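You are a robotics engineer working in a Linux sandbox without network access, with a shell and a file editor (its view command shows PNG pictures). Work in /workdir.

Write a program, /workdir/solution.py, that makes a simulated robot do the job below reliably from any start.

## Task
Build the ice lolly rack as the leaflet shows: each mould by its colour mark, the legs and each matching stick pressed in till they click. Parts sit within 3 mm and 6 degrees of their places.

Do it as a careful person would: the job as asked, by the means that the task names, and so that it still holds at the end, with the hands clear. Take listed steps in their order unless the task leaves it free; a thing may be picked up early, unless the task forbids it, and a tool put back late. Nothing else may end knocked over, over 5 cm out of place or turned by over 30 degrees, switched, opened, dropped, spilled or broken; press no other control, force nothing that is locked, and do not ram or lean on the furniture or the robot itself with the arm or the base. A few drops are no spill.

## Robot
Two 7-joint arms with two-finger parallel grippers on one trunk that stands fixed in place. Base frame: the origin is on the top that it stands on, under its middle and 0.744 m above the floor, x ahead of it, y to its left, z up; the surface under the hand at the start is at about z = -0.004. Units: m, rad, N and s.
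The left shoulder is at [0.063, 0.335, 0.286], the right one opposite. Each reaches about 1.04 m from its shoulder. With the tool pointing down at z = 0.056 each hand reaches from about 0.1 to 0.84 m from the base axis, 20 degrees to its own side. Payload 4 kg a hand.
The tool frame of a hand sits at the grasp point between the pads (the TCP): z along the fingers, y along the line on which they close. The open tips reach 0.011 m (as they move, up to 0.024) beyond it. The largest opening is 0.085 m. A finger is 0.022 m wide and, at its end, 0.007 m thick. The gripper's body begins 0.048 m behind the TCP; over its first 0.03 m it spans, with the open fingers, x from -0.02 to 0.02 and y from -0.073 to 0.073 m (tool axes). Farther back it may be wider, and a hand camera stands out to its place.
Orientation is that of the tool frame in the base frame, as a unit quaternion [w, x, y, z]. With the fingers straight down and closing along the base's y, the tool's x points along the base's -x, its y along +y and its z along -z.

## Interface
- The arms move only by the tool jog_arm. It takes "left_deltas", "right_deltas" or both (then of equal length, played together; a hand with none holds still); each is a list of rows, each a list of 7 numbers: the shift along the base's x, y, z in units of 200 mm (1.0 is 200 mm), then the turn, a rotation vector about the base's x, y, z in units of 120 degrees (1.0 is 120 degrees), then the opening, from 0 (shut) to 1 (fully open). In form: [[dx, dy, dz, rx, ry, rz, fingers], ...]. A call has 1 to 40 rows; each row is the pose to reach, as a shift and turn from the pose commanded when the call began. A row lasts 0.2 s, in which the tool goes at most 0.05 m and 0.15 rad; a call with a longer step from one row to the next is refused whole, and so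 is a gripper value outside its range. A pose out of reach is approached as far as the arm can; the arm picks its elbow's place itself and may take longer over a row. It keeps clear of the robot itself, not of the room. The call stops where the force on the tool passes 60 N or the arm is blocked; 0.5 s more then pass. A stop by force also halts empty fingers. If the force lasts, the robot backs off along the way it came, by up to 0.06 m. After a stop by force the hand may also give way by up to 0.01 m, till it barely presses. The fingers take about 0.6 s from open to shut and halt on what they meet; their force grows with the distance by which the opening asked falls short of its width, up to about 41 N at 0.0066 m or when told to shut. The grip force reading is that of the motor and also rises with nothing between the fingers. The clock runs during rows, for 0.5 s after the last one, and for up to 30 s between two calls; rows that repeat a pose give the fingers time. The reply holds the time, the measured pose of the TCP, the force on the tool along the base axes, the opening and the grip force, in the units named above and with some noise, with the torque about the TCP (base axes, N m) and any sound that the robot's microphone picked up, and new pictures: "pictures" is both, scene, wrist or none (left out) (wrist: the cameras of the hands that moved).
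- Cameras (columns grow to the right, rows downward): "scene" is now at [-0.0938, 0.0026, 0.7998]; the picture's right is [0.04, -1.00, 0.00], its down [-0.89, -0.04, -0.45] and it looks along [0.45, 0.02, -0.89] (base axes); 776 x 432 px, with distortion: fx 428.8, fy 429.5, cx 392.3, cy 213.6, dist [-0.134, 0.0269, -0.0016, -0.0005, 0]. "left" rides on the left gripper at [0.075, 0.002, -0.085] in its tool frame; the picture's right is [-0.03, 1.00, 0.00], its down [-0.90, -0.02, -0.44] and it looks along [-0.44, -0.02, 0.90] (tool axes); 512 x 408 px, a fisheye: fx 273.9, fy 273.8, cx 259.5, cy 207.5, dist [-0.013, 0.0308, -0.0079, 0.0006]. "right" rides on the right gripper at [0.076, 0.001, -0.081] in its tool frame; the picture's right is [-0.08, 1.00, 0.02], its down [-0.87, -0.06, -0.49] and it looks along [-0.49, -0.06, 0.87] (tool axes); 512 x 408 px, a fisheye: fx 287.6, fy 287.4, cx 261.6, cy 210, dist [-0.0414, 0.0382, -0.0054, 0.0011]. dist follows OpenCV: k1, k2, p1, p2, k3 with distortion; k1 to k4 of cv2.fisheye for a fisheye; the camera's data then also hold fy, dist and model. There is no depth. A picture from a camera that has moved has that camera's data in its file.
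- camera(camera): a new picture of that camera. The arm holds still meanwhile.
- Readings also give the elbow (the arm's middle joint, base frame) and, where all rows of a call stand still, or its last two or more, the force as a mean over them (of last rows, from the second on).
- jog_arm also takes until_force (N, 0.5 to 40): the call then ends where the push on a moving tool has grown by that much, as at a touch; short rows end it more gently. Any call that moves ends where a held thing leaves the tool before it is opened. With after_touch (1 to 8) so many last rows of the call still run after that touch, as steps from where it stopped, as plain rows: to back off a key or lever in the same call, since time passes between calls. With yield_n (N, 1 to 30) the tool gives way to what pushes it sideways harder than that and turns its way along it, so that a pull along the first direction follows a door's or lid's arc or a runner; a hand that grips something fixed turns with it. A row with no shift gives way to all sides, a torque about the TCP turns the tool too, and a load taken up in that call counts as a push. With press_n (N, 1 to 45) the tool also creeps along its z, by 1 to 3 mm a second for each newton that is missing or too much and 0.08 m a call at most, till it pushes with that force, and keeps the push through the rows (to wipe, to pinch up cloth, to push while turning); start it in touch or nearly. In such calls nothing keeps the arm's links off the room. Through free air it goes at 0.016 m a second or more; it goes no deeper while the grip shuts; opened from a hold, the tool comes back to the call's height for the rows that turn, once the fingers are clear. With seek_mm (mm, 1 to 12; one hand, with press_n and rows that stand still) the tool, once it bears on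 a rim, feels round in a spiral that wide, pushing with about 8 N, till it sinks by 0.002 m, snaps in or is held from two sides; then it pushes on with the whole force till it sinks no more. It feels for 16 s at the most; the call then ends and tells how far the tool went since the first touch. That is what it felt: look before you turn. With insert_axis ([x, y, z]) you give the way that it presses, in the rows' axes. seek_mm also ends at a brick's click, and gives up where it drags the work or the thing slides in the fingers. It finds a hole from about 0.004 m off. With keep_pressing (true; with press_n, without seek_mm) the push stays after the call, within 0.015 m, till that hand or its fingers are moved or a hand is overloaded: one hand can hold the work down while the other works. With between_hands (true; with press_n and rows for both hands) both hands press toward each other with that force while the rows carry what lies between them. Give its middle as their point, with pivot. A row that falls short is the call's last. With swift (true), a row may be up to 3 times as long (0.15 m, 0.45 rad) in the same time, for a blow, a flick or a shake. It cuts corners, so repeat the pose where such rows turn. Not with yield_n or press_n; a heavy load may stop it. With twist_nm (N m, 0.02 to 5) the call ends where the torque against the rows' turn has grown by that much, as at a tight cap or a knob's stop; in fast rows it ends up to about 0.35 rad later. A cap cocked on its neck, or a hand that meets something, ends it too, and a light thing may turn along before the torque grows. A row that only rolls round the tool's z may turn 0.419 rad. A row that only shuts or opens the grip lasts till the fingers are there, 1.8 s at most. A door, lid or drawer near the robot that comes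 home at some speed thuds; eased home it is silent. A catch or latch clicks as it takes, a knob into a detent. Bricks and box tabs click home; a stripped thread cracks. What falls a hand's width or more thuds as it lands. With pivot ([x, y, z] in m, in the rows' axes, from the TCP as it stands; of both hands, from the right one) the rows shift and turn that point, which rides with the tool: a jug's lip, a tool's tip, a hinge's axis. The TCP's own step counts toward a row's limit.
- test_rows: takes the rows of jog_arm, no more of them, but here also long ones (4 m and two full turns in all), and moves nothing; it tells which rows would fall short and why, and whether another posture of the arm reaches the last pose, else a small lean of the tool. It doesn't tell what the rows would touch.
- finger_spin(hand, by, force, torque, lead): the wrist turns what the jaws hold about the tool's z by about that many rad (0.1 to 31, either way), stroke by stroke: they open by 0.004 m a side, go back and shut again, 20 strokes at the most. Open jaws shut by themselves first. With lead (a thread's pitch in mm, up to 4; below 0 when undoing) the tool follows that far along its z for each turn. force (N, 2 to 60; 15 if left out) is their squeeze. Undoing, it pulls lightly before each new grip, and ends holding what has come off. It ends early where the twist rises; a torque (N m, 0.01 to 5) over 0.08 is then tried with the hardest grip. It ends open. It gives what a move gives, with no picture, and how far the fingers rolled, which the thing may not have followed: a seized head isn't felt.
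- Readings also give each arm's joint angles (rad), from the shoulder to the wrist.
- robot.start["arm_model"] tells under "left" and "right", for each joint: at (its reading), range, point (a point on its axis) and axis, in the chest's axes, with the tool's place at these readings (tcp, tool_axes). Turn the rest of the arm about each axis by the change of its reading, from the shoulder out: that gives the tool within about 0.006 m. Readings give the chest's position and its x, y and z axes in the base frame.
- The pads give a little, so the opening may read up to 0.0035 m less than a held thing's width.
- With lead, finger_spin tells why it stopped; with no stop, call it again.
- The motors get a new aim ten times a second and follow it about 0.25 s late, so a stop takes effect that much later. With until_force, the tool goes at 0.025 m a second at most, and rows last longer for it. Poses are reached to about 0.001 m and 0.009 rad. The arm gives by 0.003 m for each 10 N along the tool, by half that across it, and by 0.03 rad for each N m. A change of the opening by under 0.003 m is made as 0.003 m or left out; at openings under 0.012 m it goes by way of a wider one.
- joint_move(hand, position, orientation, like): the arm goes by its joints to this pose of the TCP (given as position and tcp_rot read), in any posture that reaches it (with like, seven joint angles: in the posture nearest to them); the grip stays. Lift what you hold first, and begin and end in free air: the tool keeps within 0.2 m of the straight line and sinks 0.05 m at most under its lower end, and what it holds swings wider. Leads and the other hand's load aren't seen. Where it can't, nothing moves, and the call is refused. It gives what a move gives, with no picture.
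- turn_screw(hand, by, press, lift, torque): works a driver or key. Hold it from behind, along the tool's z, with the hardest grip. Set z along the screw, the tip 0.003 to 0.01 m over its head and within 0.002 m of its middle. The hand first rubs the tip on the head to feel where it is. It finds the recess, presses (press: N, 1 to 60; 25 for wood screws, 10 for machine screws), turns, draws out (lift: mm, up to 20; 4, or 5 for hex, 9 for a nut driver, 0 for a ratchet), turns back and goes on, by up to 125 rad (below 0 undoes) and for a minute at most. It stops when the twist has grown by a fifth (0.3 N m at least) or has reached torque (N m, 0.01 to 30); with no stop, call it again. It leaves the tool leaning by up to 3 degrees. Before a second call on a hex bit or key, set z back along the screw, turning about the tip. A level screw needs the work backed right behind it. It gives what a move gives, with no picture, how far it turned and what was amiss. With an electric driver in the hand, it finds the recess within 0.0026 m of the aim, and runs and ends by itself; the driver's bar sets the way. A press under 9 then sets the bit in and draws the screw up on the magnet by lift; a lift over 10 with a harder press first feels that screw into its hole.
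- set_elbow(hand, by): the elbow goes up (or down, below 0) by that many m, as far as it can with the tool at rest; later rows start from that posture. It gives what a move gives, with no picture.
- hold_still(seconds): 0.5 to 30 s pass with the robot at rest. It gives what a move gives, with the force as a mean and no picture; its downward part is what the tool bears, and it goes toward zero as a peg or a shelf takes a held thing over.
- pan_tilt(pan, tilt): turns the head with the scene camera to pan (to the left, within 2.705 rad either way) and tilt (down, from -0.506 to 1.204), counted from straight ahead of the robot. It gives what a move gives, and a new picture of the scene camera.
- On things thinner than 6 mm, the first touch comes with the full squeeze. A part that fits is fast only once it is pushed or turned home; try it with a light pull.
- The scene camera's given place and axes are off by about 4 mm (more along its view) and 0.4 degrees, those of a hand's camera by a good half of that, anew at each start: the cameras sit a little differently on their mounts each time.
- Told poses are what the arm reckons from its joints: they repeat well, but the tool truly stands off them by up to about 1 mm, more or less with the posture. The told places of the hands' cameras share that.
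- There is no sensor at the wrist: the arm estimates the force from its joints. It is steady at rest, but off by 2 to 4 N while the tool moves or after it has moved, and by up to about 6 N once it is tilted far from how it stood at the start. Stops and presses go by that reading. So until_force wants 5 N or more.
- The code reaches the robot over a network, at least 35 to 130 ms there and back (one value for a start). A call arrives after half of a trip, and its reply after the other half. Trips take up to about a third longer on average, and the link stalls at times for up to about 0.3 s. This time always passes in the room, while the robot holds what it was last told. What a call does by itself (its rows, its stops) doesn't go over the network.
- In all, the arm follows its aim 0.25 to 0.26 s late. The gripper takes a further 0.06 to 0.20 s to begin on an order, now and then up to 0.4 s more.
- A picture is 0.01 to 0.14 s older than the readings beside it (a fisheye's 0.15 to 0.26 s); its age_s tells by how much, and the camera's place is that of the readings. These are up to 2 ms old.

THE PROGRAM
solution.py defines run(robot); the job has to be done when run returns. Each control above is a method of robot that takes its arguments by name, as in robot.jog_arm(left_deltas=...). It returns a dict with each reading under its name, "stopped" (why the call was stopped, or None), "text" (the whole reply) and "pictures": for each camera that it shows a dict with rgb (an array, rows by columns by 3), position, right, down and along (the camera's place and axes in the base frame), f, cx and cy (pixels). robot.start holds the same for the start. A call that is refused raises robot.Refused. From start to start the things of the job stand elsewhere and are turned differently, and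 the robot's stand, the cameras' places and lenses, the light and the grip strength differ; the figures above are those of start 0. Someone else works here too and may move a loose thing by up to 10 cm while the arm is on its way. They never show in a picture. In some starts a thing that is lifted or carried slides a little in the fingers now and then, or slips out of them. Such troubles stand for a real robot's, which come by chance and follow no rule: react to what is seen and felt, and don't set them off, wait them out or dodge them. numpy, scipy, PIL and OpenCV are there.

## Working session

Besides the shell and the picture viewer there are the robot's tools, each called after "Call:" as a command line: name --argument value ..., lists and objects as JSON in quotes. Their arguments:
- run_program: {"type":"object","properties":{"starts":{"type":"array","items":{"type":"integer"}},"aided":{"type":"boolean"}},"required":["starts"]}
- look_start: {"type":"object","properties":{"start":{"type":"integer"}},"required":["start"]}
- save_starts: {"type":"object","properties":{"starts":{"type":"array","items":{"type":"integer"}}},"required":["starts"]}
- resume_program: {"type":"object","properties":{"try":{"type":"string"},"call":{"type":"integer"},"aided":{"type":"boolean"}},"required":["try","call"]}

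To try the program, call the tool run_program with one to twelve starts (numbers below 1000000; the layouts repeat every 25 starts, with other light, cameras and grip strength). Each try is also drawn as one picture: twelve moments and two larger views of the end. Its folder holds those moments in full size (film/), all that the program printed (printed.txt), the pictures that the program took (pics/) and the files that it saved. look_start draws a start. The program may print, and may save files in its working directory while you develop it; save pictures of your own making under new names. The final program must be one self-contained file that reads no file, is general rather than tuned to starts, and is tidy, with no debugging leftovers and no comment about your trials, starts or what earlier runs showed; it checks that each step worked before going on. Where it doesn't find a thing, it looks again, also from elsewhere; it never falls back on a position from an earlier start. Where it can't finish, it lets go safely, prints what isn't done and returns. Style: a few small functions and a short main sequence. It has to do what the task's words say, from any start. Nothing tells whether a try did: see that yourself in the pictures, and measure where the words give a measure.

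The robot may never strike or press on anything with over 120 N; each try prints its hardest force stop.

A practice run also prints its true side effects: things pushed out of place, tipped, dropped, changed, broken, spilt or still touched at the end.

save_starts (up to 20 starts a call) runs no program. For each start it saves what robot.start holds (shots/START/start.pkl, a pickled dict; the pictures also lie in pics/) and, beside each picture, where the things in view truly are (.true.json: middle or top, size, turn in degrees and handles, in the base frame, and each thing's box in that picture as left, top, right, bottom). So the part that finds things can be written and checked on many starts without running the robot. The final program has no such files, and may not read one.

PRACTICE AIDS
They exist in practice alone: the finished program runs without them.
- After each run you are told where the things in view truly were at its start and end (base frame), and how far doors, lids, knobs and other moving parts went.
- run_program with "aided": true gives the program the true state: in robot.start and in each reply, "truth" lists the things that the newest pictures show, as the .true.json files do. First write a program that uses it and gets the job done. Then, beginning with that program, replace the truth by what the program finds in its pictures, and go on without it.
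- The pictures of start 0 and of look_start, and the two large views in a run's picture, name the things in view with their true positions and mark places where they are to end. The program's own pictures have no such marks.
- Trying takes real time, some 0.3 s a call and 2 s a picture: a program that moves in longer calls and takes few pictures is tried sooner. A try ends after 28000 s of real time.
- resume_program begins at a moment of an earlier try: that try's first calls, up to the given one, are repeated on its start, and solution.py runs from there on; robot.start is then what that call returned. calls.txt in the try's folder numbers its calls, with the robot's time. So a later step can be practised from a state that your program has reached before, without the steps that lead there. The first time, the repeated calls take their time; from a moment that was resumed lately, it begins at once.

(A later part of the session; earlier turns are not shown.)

Call:
run_program --starts '[105,106,107,108,109,110,111,112,113,114,115,116]' --aided true

```text
start 105: the program ran to its end; ended at 1312 s after 633 calls; force stops 0; side effects: none; picture: runs/019_start105/film.png
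truly, at the start (base frame, m): rack plate middle [0.192, -0.499, 0.023], turned -90.0 degrees; red mould middle [0.375, -0.578, 0.05], turned -108.0 degrees; orange mould middle [0.459, -0.586, 0.05], turned -95.0 degrees; yellow mould middle [0.381, -0.514, 0.05], turned -95.0 degrees; green mould middle [0.393, -0.386, 0.05], turned -86.0 degrees; teal mould middle [0.471, -0.458, 0.05], turned 85.0 degrees; blue mould middle [0.465, -0.522, 0.05], turned -106.0 degrees; purple mould middle [0.387, -0.45, 0.05], turned 85.0 degrees; pink mould middle [0.481, -0.211, 0.045], turned -42.0 degrees; rack leg middle [0.305, 0.17, 0.05], turned -159.0 degrees; rack leg middle [0.295, 0.106, 0.05], turned 87.0 degrees; red stick middle [0.419, 0.174, 0.061], turned 78.0 degrees; orange stick middle [0.467, -0.043, 0.01], turned -161.0 degrees; yellow stick middle [0.506, 0.234, 0.061], turned 87.0 degrees; green stick middle [0.415, 0.11, 0.061], turned 68.0 degrees; teal stick middle [0.499, 0.105, 0.061], turned 103.0 degrees
truly, at the end (base frame, m): rack plate middle [0.346, -0.159, 0.106], turned -93.0 degrees; red mould middle [0.313, -0.072, 0.064], turned -93.0 degrees; orange mould middle [0.31, -0.128, 0.064], turned -93.0 degrees; yellow mould middle [0.305, -0.184, 0.064], turned -93.0 degrees; green mould middle [0.303, -0.24, 0.064], turned -93.0 degrees; teal mould middle [0.39, -0.077, 0.064], turned 87.0 degrees; blue mould middle [0.386, -0.132, 0.064], turned -93.0 degrees; purple mould middle [0.383, -0.188, 0.064], turned 87.0 degrees; pink mould middle [0.379, -0.244, 0.064], turned -93.0 degrees; rack leg middle [0.34, -0.282, 0.051], turned -93.0 degrees; rack leg middle [0.353, -0.037, 0.051], turned 87.0 degrees; red stick middle [0.419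, 0.175, 0.061], turned 78.0 degrees; orange stick middle [0.189, -0.082, 0.011], turned 11.0 degrees; yellow stick middle [0.505, 0.235, 0.061], turned 87.0 degrees; green stick middle [0.415, 0.111, 0.061], turned 68.0 degrees; teal stick middle [0.39, -0.077, 0.107], turned 87.0 degrees

start 106: the program ran to its end; ended at 1048 s after 473 calls; force stops 0; side effects: none; picture: runs/019_start106/film.png
truly, at the start (base frame, m): rack plate middle [0.203, -0.152, 0.022], turned 5.0 degrees; red mould middle [0.472, -0.206, 0.051], turned 95.0 degrees; orange mould middle [0.395, -0.276, 0.051], turned 95.0 degrees; yellow mould middle [0.39, -0.213, 0.051], turned 89.0 degrees; green mould middle [0.385, -0.15, 0.051], turned 95.0 degrees; teal mould middle [0.4, -0.34, 0.051], turned -97.0 degrees; blue mould middle [0.477, -0.27, 0.051], turned -77.0 degrees; purple mould middle [0.482, -0.333, 0.051], turned -85.0 degrees; pink mould middle [0.476, -0.059, 0.046], turned 59.0 degrees; rack leg middle [0.235, 0.443, 0.051], turned 88.0 degrees; rack leg middle [0.24, 0.367, 0.051], turned -8.0 degrees; red stick middle [0.351, 0.366, 0.062], turned -92.0 degrees; orange stick middle [0.408, 0.201, 0.009], turned -119.0 degrees; yellow stick middle [0.43, 0.732, 0.013], turned 86.0 degrees; green stick middle [0.329, 0.54, 0.063], turned 48.0 degrees; teal stick middle [0.434, 0.364, 0.062], turned -107.0 degrees
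truly, at the end (base frame, m): rack plate middle [0.337, 0.067, 0.107], turned -177.0 degrees; red mould middle [0.418, 0.11, 0.065], turned -177.0 degrees; orange mould middle [0.363, 0.106, 0.065], turned -177.0 degrees; yellow mould middle [0.307, 0.104, 0.065], turned -177.0 degrees; green mould middle [0.253, 0.101, 0.065], turned -177.0 degrees; teal mould middle [0.422, 0.034, 0.065], turned 3.0 degrees; blue mould middle [0.366, 0.031, 0.065], turned 3.0 degrees; purple mould middle [0.312, 0.029, 0.065], turned 4.0 degrees; pink mould middle [0.257, 0.025, 0.065], turned -177.0 degrees; rack leg middle [0.459, 0.073, 0.052], turned 3.0 degrees; rack leg middle [0.217, 0.06, 0.052], turned -177.0 degrees; red stick middle [0.351, 0.366, 0.062], turned -92.0 degrees; orange stick middle [0.551, 0.625, 0.013], turned 29.0 degrees; yellow stick middle [0.43, 0.732, 0.013], turned 86.0 degrees; green stick middle [0.327, 0.539, 0.063], turned 55.0 degrees; teal stick middle [0.422, 0.033, 0.108], turned -177.0 degrees

start 107: the program ran to its end; ended at 1387 s after 673 calls; force stops 0; side effects: none; picture: runs/019_start107/film.png
truly, at the start (base frame, m): rack plate middle [0.231, -0.16, 0.025], turned 45.0 degrees; red mould middle [0.603, -0.174, 0.045], turned 108.0 degrees; orange mould middle [0.496, -0.093, 0.05], turned -85.0 degrees; yellow mould middle [0.575, -0.228, 0.045], turned -82.0 degrees; green mould middle [0.428, -0.154, 0.05], turned 95.0 degrees; teal mould middle [0.395, -0.344, 0.045], turned -76.0 degrees; blue mould middle [0.424, -0.099, 0.05], turned -87.0 degrees; purple mould middle [0.504, -0.204, 0.05], turned -85.0 degrees; pink mould middle [0.433, -0.209, 0.05], turned -85.0 degrees; rack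 leg middle [0.27, 0.455, 0.049], turned 137.0 degrees; rack leg middle [0.271, 0.399, 0.049], turned 108.0 degrees; red stick middle [0.378, 0.399, 0.059], turned -99.0 degrees; orange stick middle [0.484, 0.27, 0.016], turned -41.0 degrees; yellow stick middle [0.514, 0.545, 0.016], turned -98.0 degrees; green stick middle [0.373, 0.453, 0.059], turned 95.0 degrees; teal stick middle [0.369, 0.508, 0.059], turned 76.0 degrees
truly, at the end (base frame, m): rack plate middle [0.351, 0.118, 0.098], turned -85.0 degrees; red mould middle [0.311, 0.188, 0.062], turned 95.0 degrees; orange mould middle [0.315, 0.14, 0.062], turned -85.0 degrees; yellow mould middle [0.32, 0.092, 0.062], turned -85.0 degrees; green mould middle [0.324, 0.044, 0.062], turned 95.0 degrees; teal mould middle [0.378, 0.194, 0.062], turned -85.0 degrees; blue mould middle [0.381, 0.146, 0.062], turned -85.0 degrees; purple mould middle [0.386, 0.098, 0.062], turned -85.0 degrees; pink mould middle [0.39, 0.05, 0.062], turned -85.0 degrees; rack leg middle [0.361, 0.013, 0.051], turned 95.0 degrees; rack leg middle [0.343, 0.223, 0.051], turned 95.0 degrees; red stick middle [0.378, 0.398, 0.059], turned -99.0 degrees; orange stick middle [0.484, 0.27, 0.017], turned -41.0 degrees; yellow stick middle [0.514, 0.545, 0.017], turned -98.0 degrees; green stick middle [0.374, 0.453, 0.059], turned 94.0 degrees; teal stick middle [0.379, 0.194, 0.099], turned 96.0 degrees

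start 108: the program ran to its end; ended at 1577 s after 735 calls; force stops 0; side effects: none; picture: runs/019_start108/film.png
truly, at the start (base frame, m): rack plate middle [0.185, -0.135, 0.027], turned 6.0 degrees; red mould middle [0.48, -0.158, 0.054], turned -91.0 degrees; orange mould middle [0.398, -0.159, 0.054], turned -97.0 degrees; yellow mould middle [0.482, -0.283, 0.054], turned 91.0 degrees; green mould middle [0.397, -0.097, 0.054], turned -89.0 degrees; teal mould middle [0.401, -0.285, 0.054], turned 91.0 degrees; blue mould middle [0.547, -0.177, 0.049], turned -87.0 degrees; purple mould middle [0.399, -0.222, 0.054], turned 86.0 degrees; pink mould middle [0.483, 0.021, 0.049], turned 123.0 degrees; rack leg middle [0.261, 0.468, 0.054], turned -2.0 degrees; rack leg middle [0.263, 0.364, 0.054], turned -130.0 degrees; red stick middle [0.372, 0.449, 0.065], turned 111.0 degrees; orange stick middle [0.426, 0.284, 0.065], turned 111.0 degrees; yellow stick middle [0.415, 0.596, 0.016], turned 158.0 degrees; green stick middle [0.375, 0.386, 0.065], turned -70.0 degrees; teal stick middle [0.512, 0.402, 0.016], turned -3.0 degrees
truly, at the end (base frame, m): rack plate middle [0.346, 0.098, 0.109], turned -89.0 degrees; red mould middle [0.307, 0.178, 0.068], turned -89.0 degrees; orange mould middle [0.308, 0.124, 0.068], turned -88.0 degrees; yellow mould middle [0.309, 0.069, 0.068], turned 92.0 degrees; green mould middle [0.31, 0.015, 0.068], turned -88.0 degrees; teal mould middle [0.384, 0.188, 0.075], turned 91.0 degrees; blue mould middle [0.384, 0.126, 0.068], turned -90.0 degrees; purple mould middle [0.384, 0.072, 0.068], turned 91.0 degrees; pink mould middle [0.386, 0.017, 0.068], turned 90.0 degrees; rack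 leg middle [0.343, 0.219, 0.055], turned -89.0 degrees; rack leg middle [0.349, -0.021, 0.055], turned -89.0 degrees; red stick middle [0.373, 0.365, 0.117], turned 99.0 degrees; orange stick middle [0.291, 0.673, 0.016], turned 90.0 degrees; yellow stick middle [0.418, 0.595, 0.016], turned 158.0 degrees; green stick middle [0.122, 0.713, 0.016], turned -148.0 degrees; teal stick middle [0.383, 0.175, 0.115], turned 91.0 degrees

start 109: the program ran to its end; ended at 1843 s after 850 calls; force stops 0; side effects: none; picture: runs/019_start109/film.png
truly, at the start (base frame, m): rack plate middle [0.18, -0.053, 0.023], turned 106.0 degrees; red mould middle [0.406, -0.133, 0.054], turned 95.0 degrees; orange mould middle [0.488, -0.126, 0.054], turned 90.0 degrees; yellow mould middle [0.401, -0.071, 0.054], turned -85.0 degrees; green mould middle [0.498, -0.251, 0.054], turned -85.0 degrees; teal mould middle [0.419, -0.343, 0.049], turned -102.0 degrees; blue mould middle [0.411, -0.196, 0.054], turned -85.0 degrees; purple mould middle [0.482, -0.064, 0.054], turned -98.0 degrees; pink mould middle [0.493, -0.189, 0.054], turned 95.0 degrees; rack leg middle [0.216, 0.434, 0.054], turned 92.0 degrees; rack leg middle [0.234, 0.387, 0.054], turned 94.0 degrees; red stick middle [0.355, 0.392, 0.065], turned 90.0 degrees; orange stick middle [0.428, 0.254, 0.018], turned -130.0 degrees; yellow stick middle [0.511, 0.673, 0.016], turned 152.0 degrees; green stick middle [0.35, 0.454, 0.065], turned 95.0 degrees; teal stick middle [0.436, 0.398, 0.065], turned -102.0 degrees
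truly, at the end (base frame, m): rack plate middle [0.324, 0.115, 0.109], turned -85.0 degrees; red mould middle [0.279, 0.194, 0.068], turned 95.0 degrees; orange mould middle [0.284, 0.139, 0.068], turned 95.0 degrees; yellow mould middle [0.288, 0.086, 0.068], turned -85.0 degrees; green mould middle [0.292, 0.031, 0.068], turned -85.0 degrees; teal mould middle [0.354, 0.201, 0.068], turned -85.0 degrees; blue mould middle [0.359, 0.146, 0.068], turned -85.0 degrees; purple mould middle [0.363, 0.092, 0.068], turned -86.0 degrees; pink mould middle [0.368, 0.037, 0.068], turned 95.0 degrees; rack leg middle [0.335, -0.005, 0.055], turned 95.0 degrees; rack leg middle [0.315, 0.234, 0.055], turned 95.0 degrees; red stick middle [0.355, 0.392, 0.065], turned 90.0 degrees; orange stick middle [0.361, 0.664, 0.021], turned 51.0 degrees; yellow stick middle [0.511, 0.673, 0.016], turned 152.0 degrees; green stick middle [0.35, 0.454, 0.065], turned 95.0 degrees; teal stick middle [0.355, 0.201, 0.11], turned -85.0 degrees

start 110: the program ran to its end; ended at 1352 s after 630 calls; force stops 0; side effects: none; picture: runs/019_start110/film.png
truly, at the start (base frame, m): rack plate middle [0.198, -0.52, 0.019], turned 3.0 degrees; red mould middle [0.489, -0.399, 0.047], turned 105.0 degrees; orange mould middle [0.496, -0.516, 0.047], turned -82.0 degrees; yellow mould middle [0.47, -0.641, 0.042], turned -79.0 degrees; green mould middle [0.413, -0.403, 0.047], turned -76.0 degrees; teal mould middle [0.422, -0.579, 0.047], turned 90.0 degrees; blue mould middle [0.492, -0.458, 0.047], turned -89.0 degrees; purple mould middle [0.416, -0.462, 0.047], turned 101.0 degrees; pink mould middle [0.419, -0.521, 0.047], turned 93.0 degrees; rack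 leg middle [0.275, 0.164, 0.046], turned 12.0 degrees; rack leg middle [0.301, 0.073, 0.046], turned 169.0 degrees; red stick middle [0.478, 0.027, 0.057], turned 93.0 degrees; orange stick middle [0.399, 0.082, 0.057], turned -105.0 degrees; yellow stick middle [0.469, 0.203, 0.057], turned -105.0 degrees; green stick middle [0.472, 0.145, 0.057], turned -106.0 degrees; teal stick middle [0.475, 0.086, 0.057], turned -73.0 degrees
truly, at the end (base frame, m): rack plate middle [0.362, -0.197, 0.098], turned -87.0 degrees; red mould middle [0.323, -0.123, 0.06], turned 92.0 degrees; orange mould middle [0.326, -0.174, 0.06], turned -88.0 degrees; yellow mould middle [0.329, -0.224, 0.06], turned -87.0 degrees; green mould middle [0.331, -0.275, 0.06], turned -87.0 degrees; teal mould middle [0.392, -0.118, 0.06], turned 93.0 degrees; blue mould middle [0.395, -0.17, 0.06], turned -88.0 degrees; purple mould middle [0.398, -0.22, 0.06], turned 93.0 degrees; pink mould middle [0.401, -0.271, 0.06], turned 93.0 degrees; rack leg middle [0.357, -0.084, 0.048], turned 93.0 degrees; rack leg middle [0.368, -0.308, 0.048], turned -87.0 degrees; red stick middle [0.478, 0.026, 0.057], turned 93.0 degrees; orange stick middle [0.399, 0.081, 0.057], turned -105.0 degrees; yellow stick middle [0.469, 0.203, 0.057], turned -105.0 degrees; green stick middle [0.472, 0.144, 0.057], turned -106.0 degrees; teal stick middle [0.393, -0.118, 0.1], turned -87.0 degrees

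start 111: the program ran to its end; ended at 1831 s after 860 calls; force stops 0; side effects: none; picture: runs/019_start111/film.png
truly, at the start (base frame, m): rack plate middle [0.185, -0.173, 0.023], turned -93.0 degrees; red mould middle [0.368, -0.077, 0.047], turned -95.0 degrees; orange mould middle [0.357, -0.191, 0.047], turned 85.0 degrees; yellow mould middle [0.442, -0.084, 0.047], turned -95.0 degrees; green mould middle [0.363, -0.134, 0.047], turned 85.0 degrees; teal mould middle [0.357, -0.344, 0.042], turned -117.0 degrees; blue mould middle [0.432, -0.198, 0.047], turned -105.0 degrees; purple mould middle [0.427, -0.255, 0.047], turned -89.0 degrees; pink mould middle [0.437, -0.141, 0.047], turned -95.0 degrees; rack leg middle [0.3, 0.479, 0.046], turned 79.0 degrees; rack leg middle [0.289, 0.417, 0.046], turned -35.0 degrees; red stick middle [0.402, 0.449, 0.057], turned 79.0 degrees; orange stick middle [0.434, 0.287, 0.057], turned 92.0 degrees; yellow stick middle [0.474, 0.677, 0.012], turned 174.0 degrees; green stick middle [0.391, 0.392, 0.057], turned -110.0 degrees; teal stick middle [0.465, 0.378, 0.057], turned -111.0 degrees
truly, at the end (base frame, m): rack plate middle [0.327, 0.122, 0.097], turned -94.0 degrees; red mould middle [0.297, 0.199, 0.06], turned -95.0 degrees; orange mould middle [0.294, 0.15, 0.06], turned 87.0 degrees; yellow mould middle [0.29, 0.1, 0.06], turned -97.0 degrees; green mould middle [0.287, 0.05, 0.06], turned 84.0 degrees; teal mould middle [0.367, 0.194, 0.06], turned -91.0 degrees; blue mould middle [0.363, 0.145, 0.06], turned -96.0 degrees; purple mould middle [0.359, 0.095, 0.06], turned -98.0 degrees; pink mould middle [0.357, 0.045, 0.06], turned -97.0 degrees; rack leg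 middle [0.32, 0.012, 0.048], turned 86.0 degrees; rack leg middle [0.334, 0.231, 0.048], turned -94.0 degrees; red stick middle [0.298, 0.199, 0.098], turned 86.0 degrees; orange stick middle [0.293, 0.15, 0.098], turned 87.0 degrees; yellow stick middle [0.594, 0.618, 0.012], turned -154.0 degrees; green stick middle [0.391, 0.393, 0.057], turned -110.0 degrees; teal stick middle [0.368, 0.194, 0.099], turned -91.0 degrees

start 112: the program ran to its end; ended at 1380 s after 635 calls; force stops 0; side effects: none; picture: runs/019_start112/film.png
truly, at the start (base frame, m): rack plate middle [0.146, -0.166, 0.024], turned 13.0 degrees; red mould middle [0.352, -0.225, 0.05], turned 100.0 degrees; orange mould middle [0.43, -0.211, 0.05], turned -89.0 degrees; yellow mould middle [0.363, -0.285, 0.05], turned -70.0 degrees; green mould middle [0.331, -0.106, 0.05], turned 100.0 degrees; teal mould middle [0.341, -0.166, 0.05], turned -80.0 degrees; blue mould middle [0.441, -0.271, 0.05], turned 100.0 degrees; purple mould middle [0.419, -0.152, 0.05], turned 100.0 degrees; pink mould middle [0.455, 0.012, 0.045], turned 81.0 degrees; rack leg middle [0.231, 0.499, 0.05], turned -176.0 degrees; rack leg middle [0.231, 0.414, 0.05], turned 83.0 degrees; red stick middle [0.344, 0.41, 0.06], turned 94.0 degrees; orange stick middle [0.362, 0.301, 0.061], turned -177.0 degrees; yellow stick middle [0.43, 0.56, 0.06], turned -83.0 degrees; green stick middle [0.352, 0.47, 0.06], turned -97.0 degrees; teal stick middle [0.422, 0.401, 0.06], turned 77.0 degrees
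truly, at the end (base frame, m): rack plate middle [0.308, 0.12, 0.103], turned -88.0 degrees; red mould middle [0.269, 0.197, 0.064], turned 91.0 degrees; orange mould middle [0.27, 0.145, 0.064], turned -89.0 degrees; yellow mould middle [0.273, 0.093, 0.064], turned -88.0 degrees; green mould middle [0.275, 0.04, 0.064], turned 92.0 degrees; teal mould middle [0.341, 0.2, 0.064], turned -89.0 degrees; blue mould middle [0.342, 0.148, 0.064], turned 92.0 degrees; purple mould middle [0.344, 0.096, 0.064], turned 92.0 degrees; pink mould middle [0.347, 0.043, 0.064], turned 92.0 degrees; rack leg middle [0.312, 0.005, 0.051], turned 92.0 degrees; rack leg middle [0.304, 0.236, 0.051], turned 92.0 degrees; red stick middle [0.344, 0.41, 0.06], turned 94.0 degrees; orange stick middle [0.362, 0.301, 0.061], turned -177.0 degrees; yellow stick middle [0.43, 0.56, 0.06], turned -83.0 degrees; green stick middle [0.352, 0.47, 0.06], turned -97.0 degrees; teal stick middle [0.341, 0.2, 0.104], turned 91.0 degrees

start 113: the program ran to its end; ended at 284 s after 128 calls; force stops 0; side effects: none; picture: runs/019_start113/film.png
truly, at the start (base frame, m): rack plate middle [0.05, -0.576, 0.03], turned 149.0 degrees; red mould middle [0.304, -0.648, 0.056], turned -107.0 degrees; orange mould middle [0.227, -0.632, 0.056], turned 78.0 degrees; yellow mould middle [0.402, -0.669, 0.05], turned -7.0 degrees; green mould middle [0.303, -0.402, 0.05], turned -93.0 degrees; teal mould middle [0.317, -0.589, 0.056], turned -102.0 degrees; blue mould middle [0.215, -0.691, 0.056], turned 78.0 degrees; purple mould middle [0.24, -0.573, 0.056], turned 78.0 degrees; pink mould middle [0.385, -0.389, 0.05], turned 117.0 degrees; rack leg middle [0.187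, 0.155, 0.055], turned 17.0 degrees; rack leg middle [0.188, 0.084, 0.055], turned 96.0 degrees; red stick middle [0.304, 0.071, 0.066], turned 89.0 degrees; orange stick middle [0.4, -0.035, 0.067], turned 154.0 degrees; yellow stick middle [0.423, 0.214, 0.027], turned -158.0 degrees; green stick middle [0.306, 0.132, 0.066], turned -111.0 degrees; teal stick middle [0.457, 0.106, 0.015], turned 3.0 degrees
truly, at the end (base frame, m): rack plate middle [0.05, -0.576, 0.03], turned 149.0 degrees; red mould middle [0.304, -0.648, 0.056], turned -107.0 degrees; orange mould middle [0.227, -0.632, 0.056], turned 78.0 degrees; yellow mould middle [0.402, -0.669, 0.05], turned -7.0 degrees; green mould middle [0.462, -0.569, 0.05], turned -158.0 degrees; teal mould middle [0.317, -0.589, 0.056], turned -102.0 degrees; blue mould middle [0.215, -0.691, 0.056], turned 78.0 degrees; purple mould middle [0.24, -0.573, 0.056], turned 78.0 degrees; pink mould middle [0.385, -0.389, 0.05], turned 117.0 degrees; rack leg middle [0.547, 0.271, 0.05], turned 133.0 degrees; rack leg middle [0.188, 0.084, 0.055], turned 96.0 degrees; red stick middle [0.304, 0.071, 0.066], turned 89.0 degrees; orange stick middle [0.4, -0.035, 0.067], turned 154.0 degrees; yellow stick middle [0.423, 0.214, 0.027], turned -158.0 degrees; green stick middle [0.306, 0.132, 0.066], turned -111.0 degrees; teal stick middle [0.457, 0.106, 0.015], turned 3.0 degrees

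start 114: the program ran to its end; ended at 630 s after 256 calls; force stops 0; side effects: none; picture: runs/019_start114/film.png
truly, at the start (base frame, m): rack plate middle [0.199, -0.077, 0.024], turned 93.0 degrees; red mould middle [0.428, -0.252, 0.052], turned 82.0 degrees; orange mould middle [0.31, -0.127, 0.052], turned -172.0 degrees; yellow mould middle [0.357, -0.18, 0.052], turned -98.0 degrees; green mould middle [0.437, -0.191, 0.052], turned 82.0 degrees; teal mould middle [0.419, -0.313, 0.052], turned -100.0 degrees; blue mould middle [0.349, -0.241, 0.052], turned -98.0 degrees; purple mould middle [0.34, -0.302, 0.052], turned 72.0 degrees; pink mould middle [0.453, -0.03, 0.047], turned -63.0 degrees; rack leg middle [0.332, 0.487, 0.052], turned 157.0 degrees; rack leg middle [0.318, 0.395, 0.052], turned 146.0 degrees; red stick middle [0.436, 0.461, 0.063], turned -94.0 degrees; orange stick middle [0.502, 0.101, 0.015], turned 87.0 degrees; yellow stick middle [0.558, 0.589, 0.018], turned 31.0 degrees; green stick middle [0.43, 0.4, 0.063], turned -89.0 degrees; teal stick middle [0.546, 0.382, 0.021], turned -10.0 degrees
truly, at the end (base frame, m): rack plate middle [0.197, -0.076, 0.024], turned 93.0 degrees; red mould middle [0.428, -0.252, 0.052], turned 82.0 degrees; orange mould middle [0.31, -0.127, 0.052], turned -172.0 degrees; yellow mould middle [0.357, -0.18, 0.052], turned -98.0 degrees; green mould middle [0.437, -0.191, 0.052], turned 82.0 degrees; teal mould middle [0.419, -0.313, 0.052], turned -100.0 degrees; blue mould middle [0.349, -0.241, 0.052], turned -98.0 degrees; purple mould middle [0.34, -0.302, 0.052], turned 72.0 degrees; pink mould middle [0.453, -0.03, 0.047], turned -63.0 degrees;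 rack leg middle [0.31, 0.208, 0.053], turned 95.0 degrees; rack leg middle [0.543, -0.336, 0.047], turned 121.0 degrees; red stick middle [0.436, 0.461, 0.063], turned -94.0 degrees; orange stick middle [0.502, 0.101, 0.015], turned 87.0 degrees; yellow stick middle [0.558, 0.589, 0.018], turned 31.0 degrees; green stick middle [0.43, 0.4, 0.063], turned -89.0 degrees; blue stick middle [0.417, 0.609, 0.015], turned -162.0 degrees

start 115: the program ran to its end; ended at 1869 s after 889 calls; force stops 0; side effects: none; picture: runs/019_start115/film.png
truly, at the start (base frame, m): rack plate middle [0.227, -0.137, 0.024], turned -155.0 degrees; red mould middle [0.556, -0.221, 0.046], turned 67.0 degrees; orange mould middle [0.421, -0.288, 0.051], turned 94.0 degrees; yellow mould middle [0.552, -0.357, 0.046], turned 168.0 degrees; green mould middle [0.413, -0.176, 0.051], turned -73.0 degrees; teal mould middle [0.494, -0.284, 0.051], turned -87.0 degrees; blue mould middle [0.349, -0.357, 0.051], turned 10.0 degrees; purple mould middle [0.417, -0.232, 0.051], turned 98.0 degrees; pink mould middle [0.487, -0.104, 0.046], turned 157.0 degrees; rack leg middle [0.254, 0.366, 0.05], turned 179.0 degrees; rack leg middle [0.271, 0.304, 0.05], turned 94.0 degrees; red stick middle [0.444, 0.381, 0.06], turned 94.0 degrees; orange stick middle [0.455, 0.176, 0.017], turned -141.0 degrees; yellow stick middle [0.495, 0.443, 0.017], turned -1.0 degrees; green stick middle [0.375, 0.32, 0.06], turned -105.0 degrees; teal stick middle [0.448, 0.325, 0.06], turned -74.0 degrees
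truly, at the end (base frame, m): rack plate middle [0.342, 0.041, 0.1], turned -86.0 degrees; red mould middle [0.303, 0.112, 0.063], turned 94.0 degrees; orange mould middle [0.306, 0.063, 0.063], turned 94.0 degrees; yellow mould middle [0.309, 0.014, 0.063], turned 94.0 degrees; green mould middle [0.313, -0.035, 0.063], turned -86.0 degrees; teal mould middle [0.37, 0.117, 0.063], turned -86.0 degrees; blue mould middle [0.374, 0.068, 0.063], turned 94.0 degrees; purple mould middle [0.377, 0.02, 0.063], turned 94.0 degrees; pink mould middle [0.381, -0.029, 0.063], turned 94.0 degrees; rack leg middle [0.35, -0.067, 0.051], turned 94.0 degrees; rack leg middle [0.336, 0.148, 0.051], turned 94.0 degrees; red stick middle [0.444, 0.382, 0.06], turned 94.0 degrees; orange stick middle [0.547, 0.585, 0.017], turned 27.0 degrees; yellow stick middle [0.495, 0.443, 0.017], turned -1.0 degrees; green stick middle [0.374, 0.32, 0.06], turned -105.0 degrees; teal stick middle [0.371, 0.117, 0.101], turned -86.0 degrees

start 116: the program ran to its end; ended at 1414 s after 660 calls; force stops 0; side effects: none; picture: runs/019_start116/film.png
truly, at the start (base frame, m): rack plate middle [0.157, -0.078, 0.015], turned -87.0 degrees; red mould middle [0.435, -0.135, 0.045], turned -85.0 degrees; orange mould middle [0.365, -0.078, 0.045], turned -92.0 degrees; yellow mould middle [0.393, -0.332, 0.04], turned -21.0 degrees; green mould middle [0.437, -0.08, 0.045], turned 83.0 degrees; teal mould middle [0.36, -0.244, 0.045], turned -79.0 degrees; blue mould middle [0.486, -0.208, 0.04], turned -170.0 degrees; purple mould middle [0.363, -0.133, 0.045], turned 81.0 degrees; pink mould middle [0.361, -0.189, 0.045], turned 88.0 degrees; rack leg middle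 [0.32, 0.488, 0.044], turned -43.0 degrees; rack leg middle [0.29, 0.389, 0.044], turned 131.0 degrees; red stick middle [0.415, 0.466, 0.054], turned -102.0 degrees; orange stick middle [0.483, 0.289, 0.011], turned -141.0 degrees; yellow stick middle [0.49, 0.589, 0.012], turned 168.0 degrees; green stick middle [0.411, 0.41, 0.054], turned 71.0 degrees; teal stick middle [0.483, 0.405, 0.054], turned -92.0 degrees
truly, at the end (base frame, m): rack plate middle [0.351, 0.128, 0.093], turned -79.0 degrees; red mould middle [0.305, 0.193, 0.057], turned -80.0 degrees; orange mould middle [0.314, 0.145, 0.057], turned -79.0 degrees; yellow mould middle [0.324, 0.098, 0.057], turned -79.0 degrees; green mould middle [0.333, 0.052, 0.057], turned 101.0 degrees; teal mould middle [0.371, 0.205, 0.057], turned -79.0 degrees; blue mould middle [0.379, 0.158, 0.057], turned 100.0 degrees; purple mould middle [0.389, 0.111, 0.057], turned 101.0 degrees; pink mould middle [0.397, 0.064, 0.057], turned 101.0 degrees; rack leg middle [0.332, 0.231, 0.045], turned -79.0 degrees; rack leg middle [0.371, 0.024, 0.045], turned 101.0 degrees; red stick middle [0.415, 0.466, 0.054], turned -102.0 degrees; orange stick middle [0.617, 0.648, 0.011], turned -57.0 degrees; yellow stick middle [0.49, 0.589, 0.012], turned 168.0 degrees; green stick middle [0.411, 0.41, 0.054], turned 71.0 degrees; teal stick middle [0.371, 0.205, 0.094], turned -79.0 degrees
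```

```bash
cd /workdir && ls && wc -l p*.py debug.py
```

```text
__pycache__
_all.py
a.txt
b.txt
bak
body.py
both.sh
brief.py
build.sh
colstat.py
debug.py
dev.py
dry.py
ds.py
ed.py
fix_ba.pkl
geo.py
lg.sh
montage.py
mot.py
mv.py
off.sh
p1_core.py
p2_search.py
p3_things.py
p4_hand.py
p5_scene.py
p6_grips.py
p7_job.py
pics
res.json
res.py
res.sh
rp.py
runs
shapes0.py
shots
show.py
solution.py
start0
sv
sv.py
t1.py
t10.py
t11.py
t12.py
t13.py
t14.py
t15.py
t16.py
t17.py
t18.py
t19.py
t2.py
t20.py
t21.py
t22.py
t3.py
t4.py
t5.py
t6.py
t7.py
t8.py
t9.py
truth.py
v
x1.py
xp.py
  205 p1_core.py
  227 p2_search.py
  134 p3_things.py
  179 p4_hand.py
  188 p5_scene.py
  101 p6_grips.py
  267 p7_job.py
   83 debug.py
 1384 total
```

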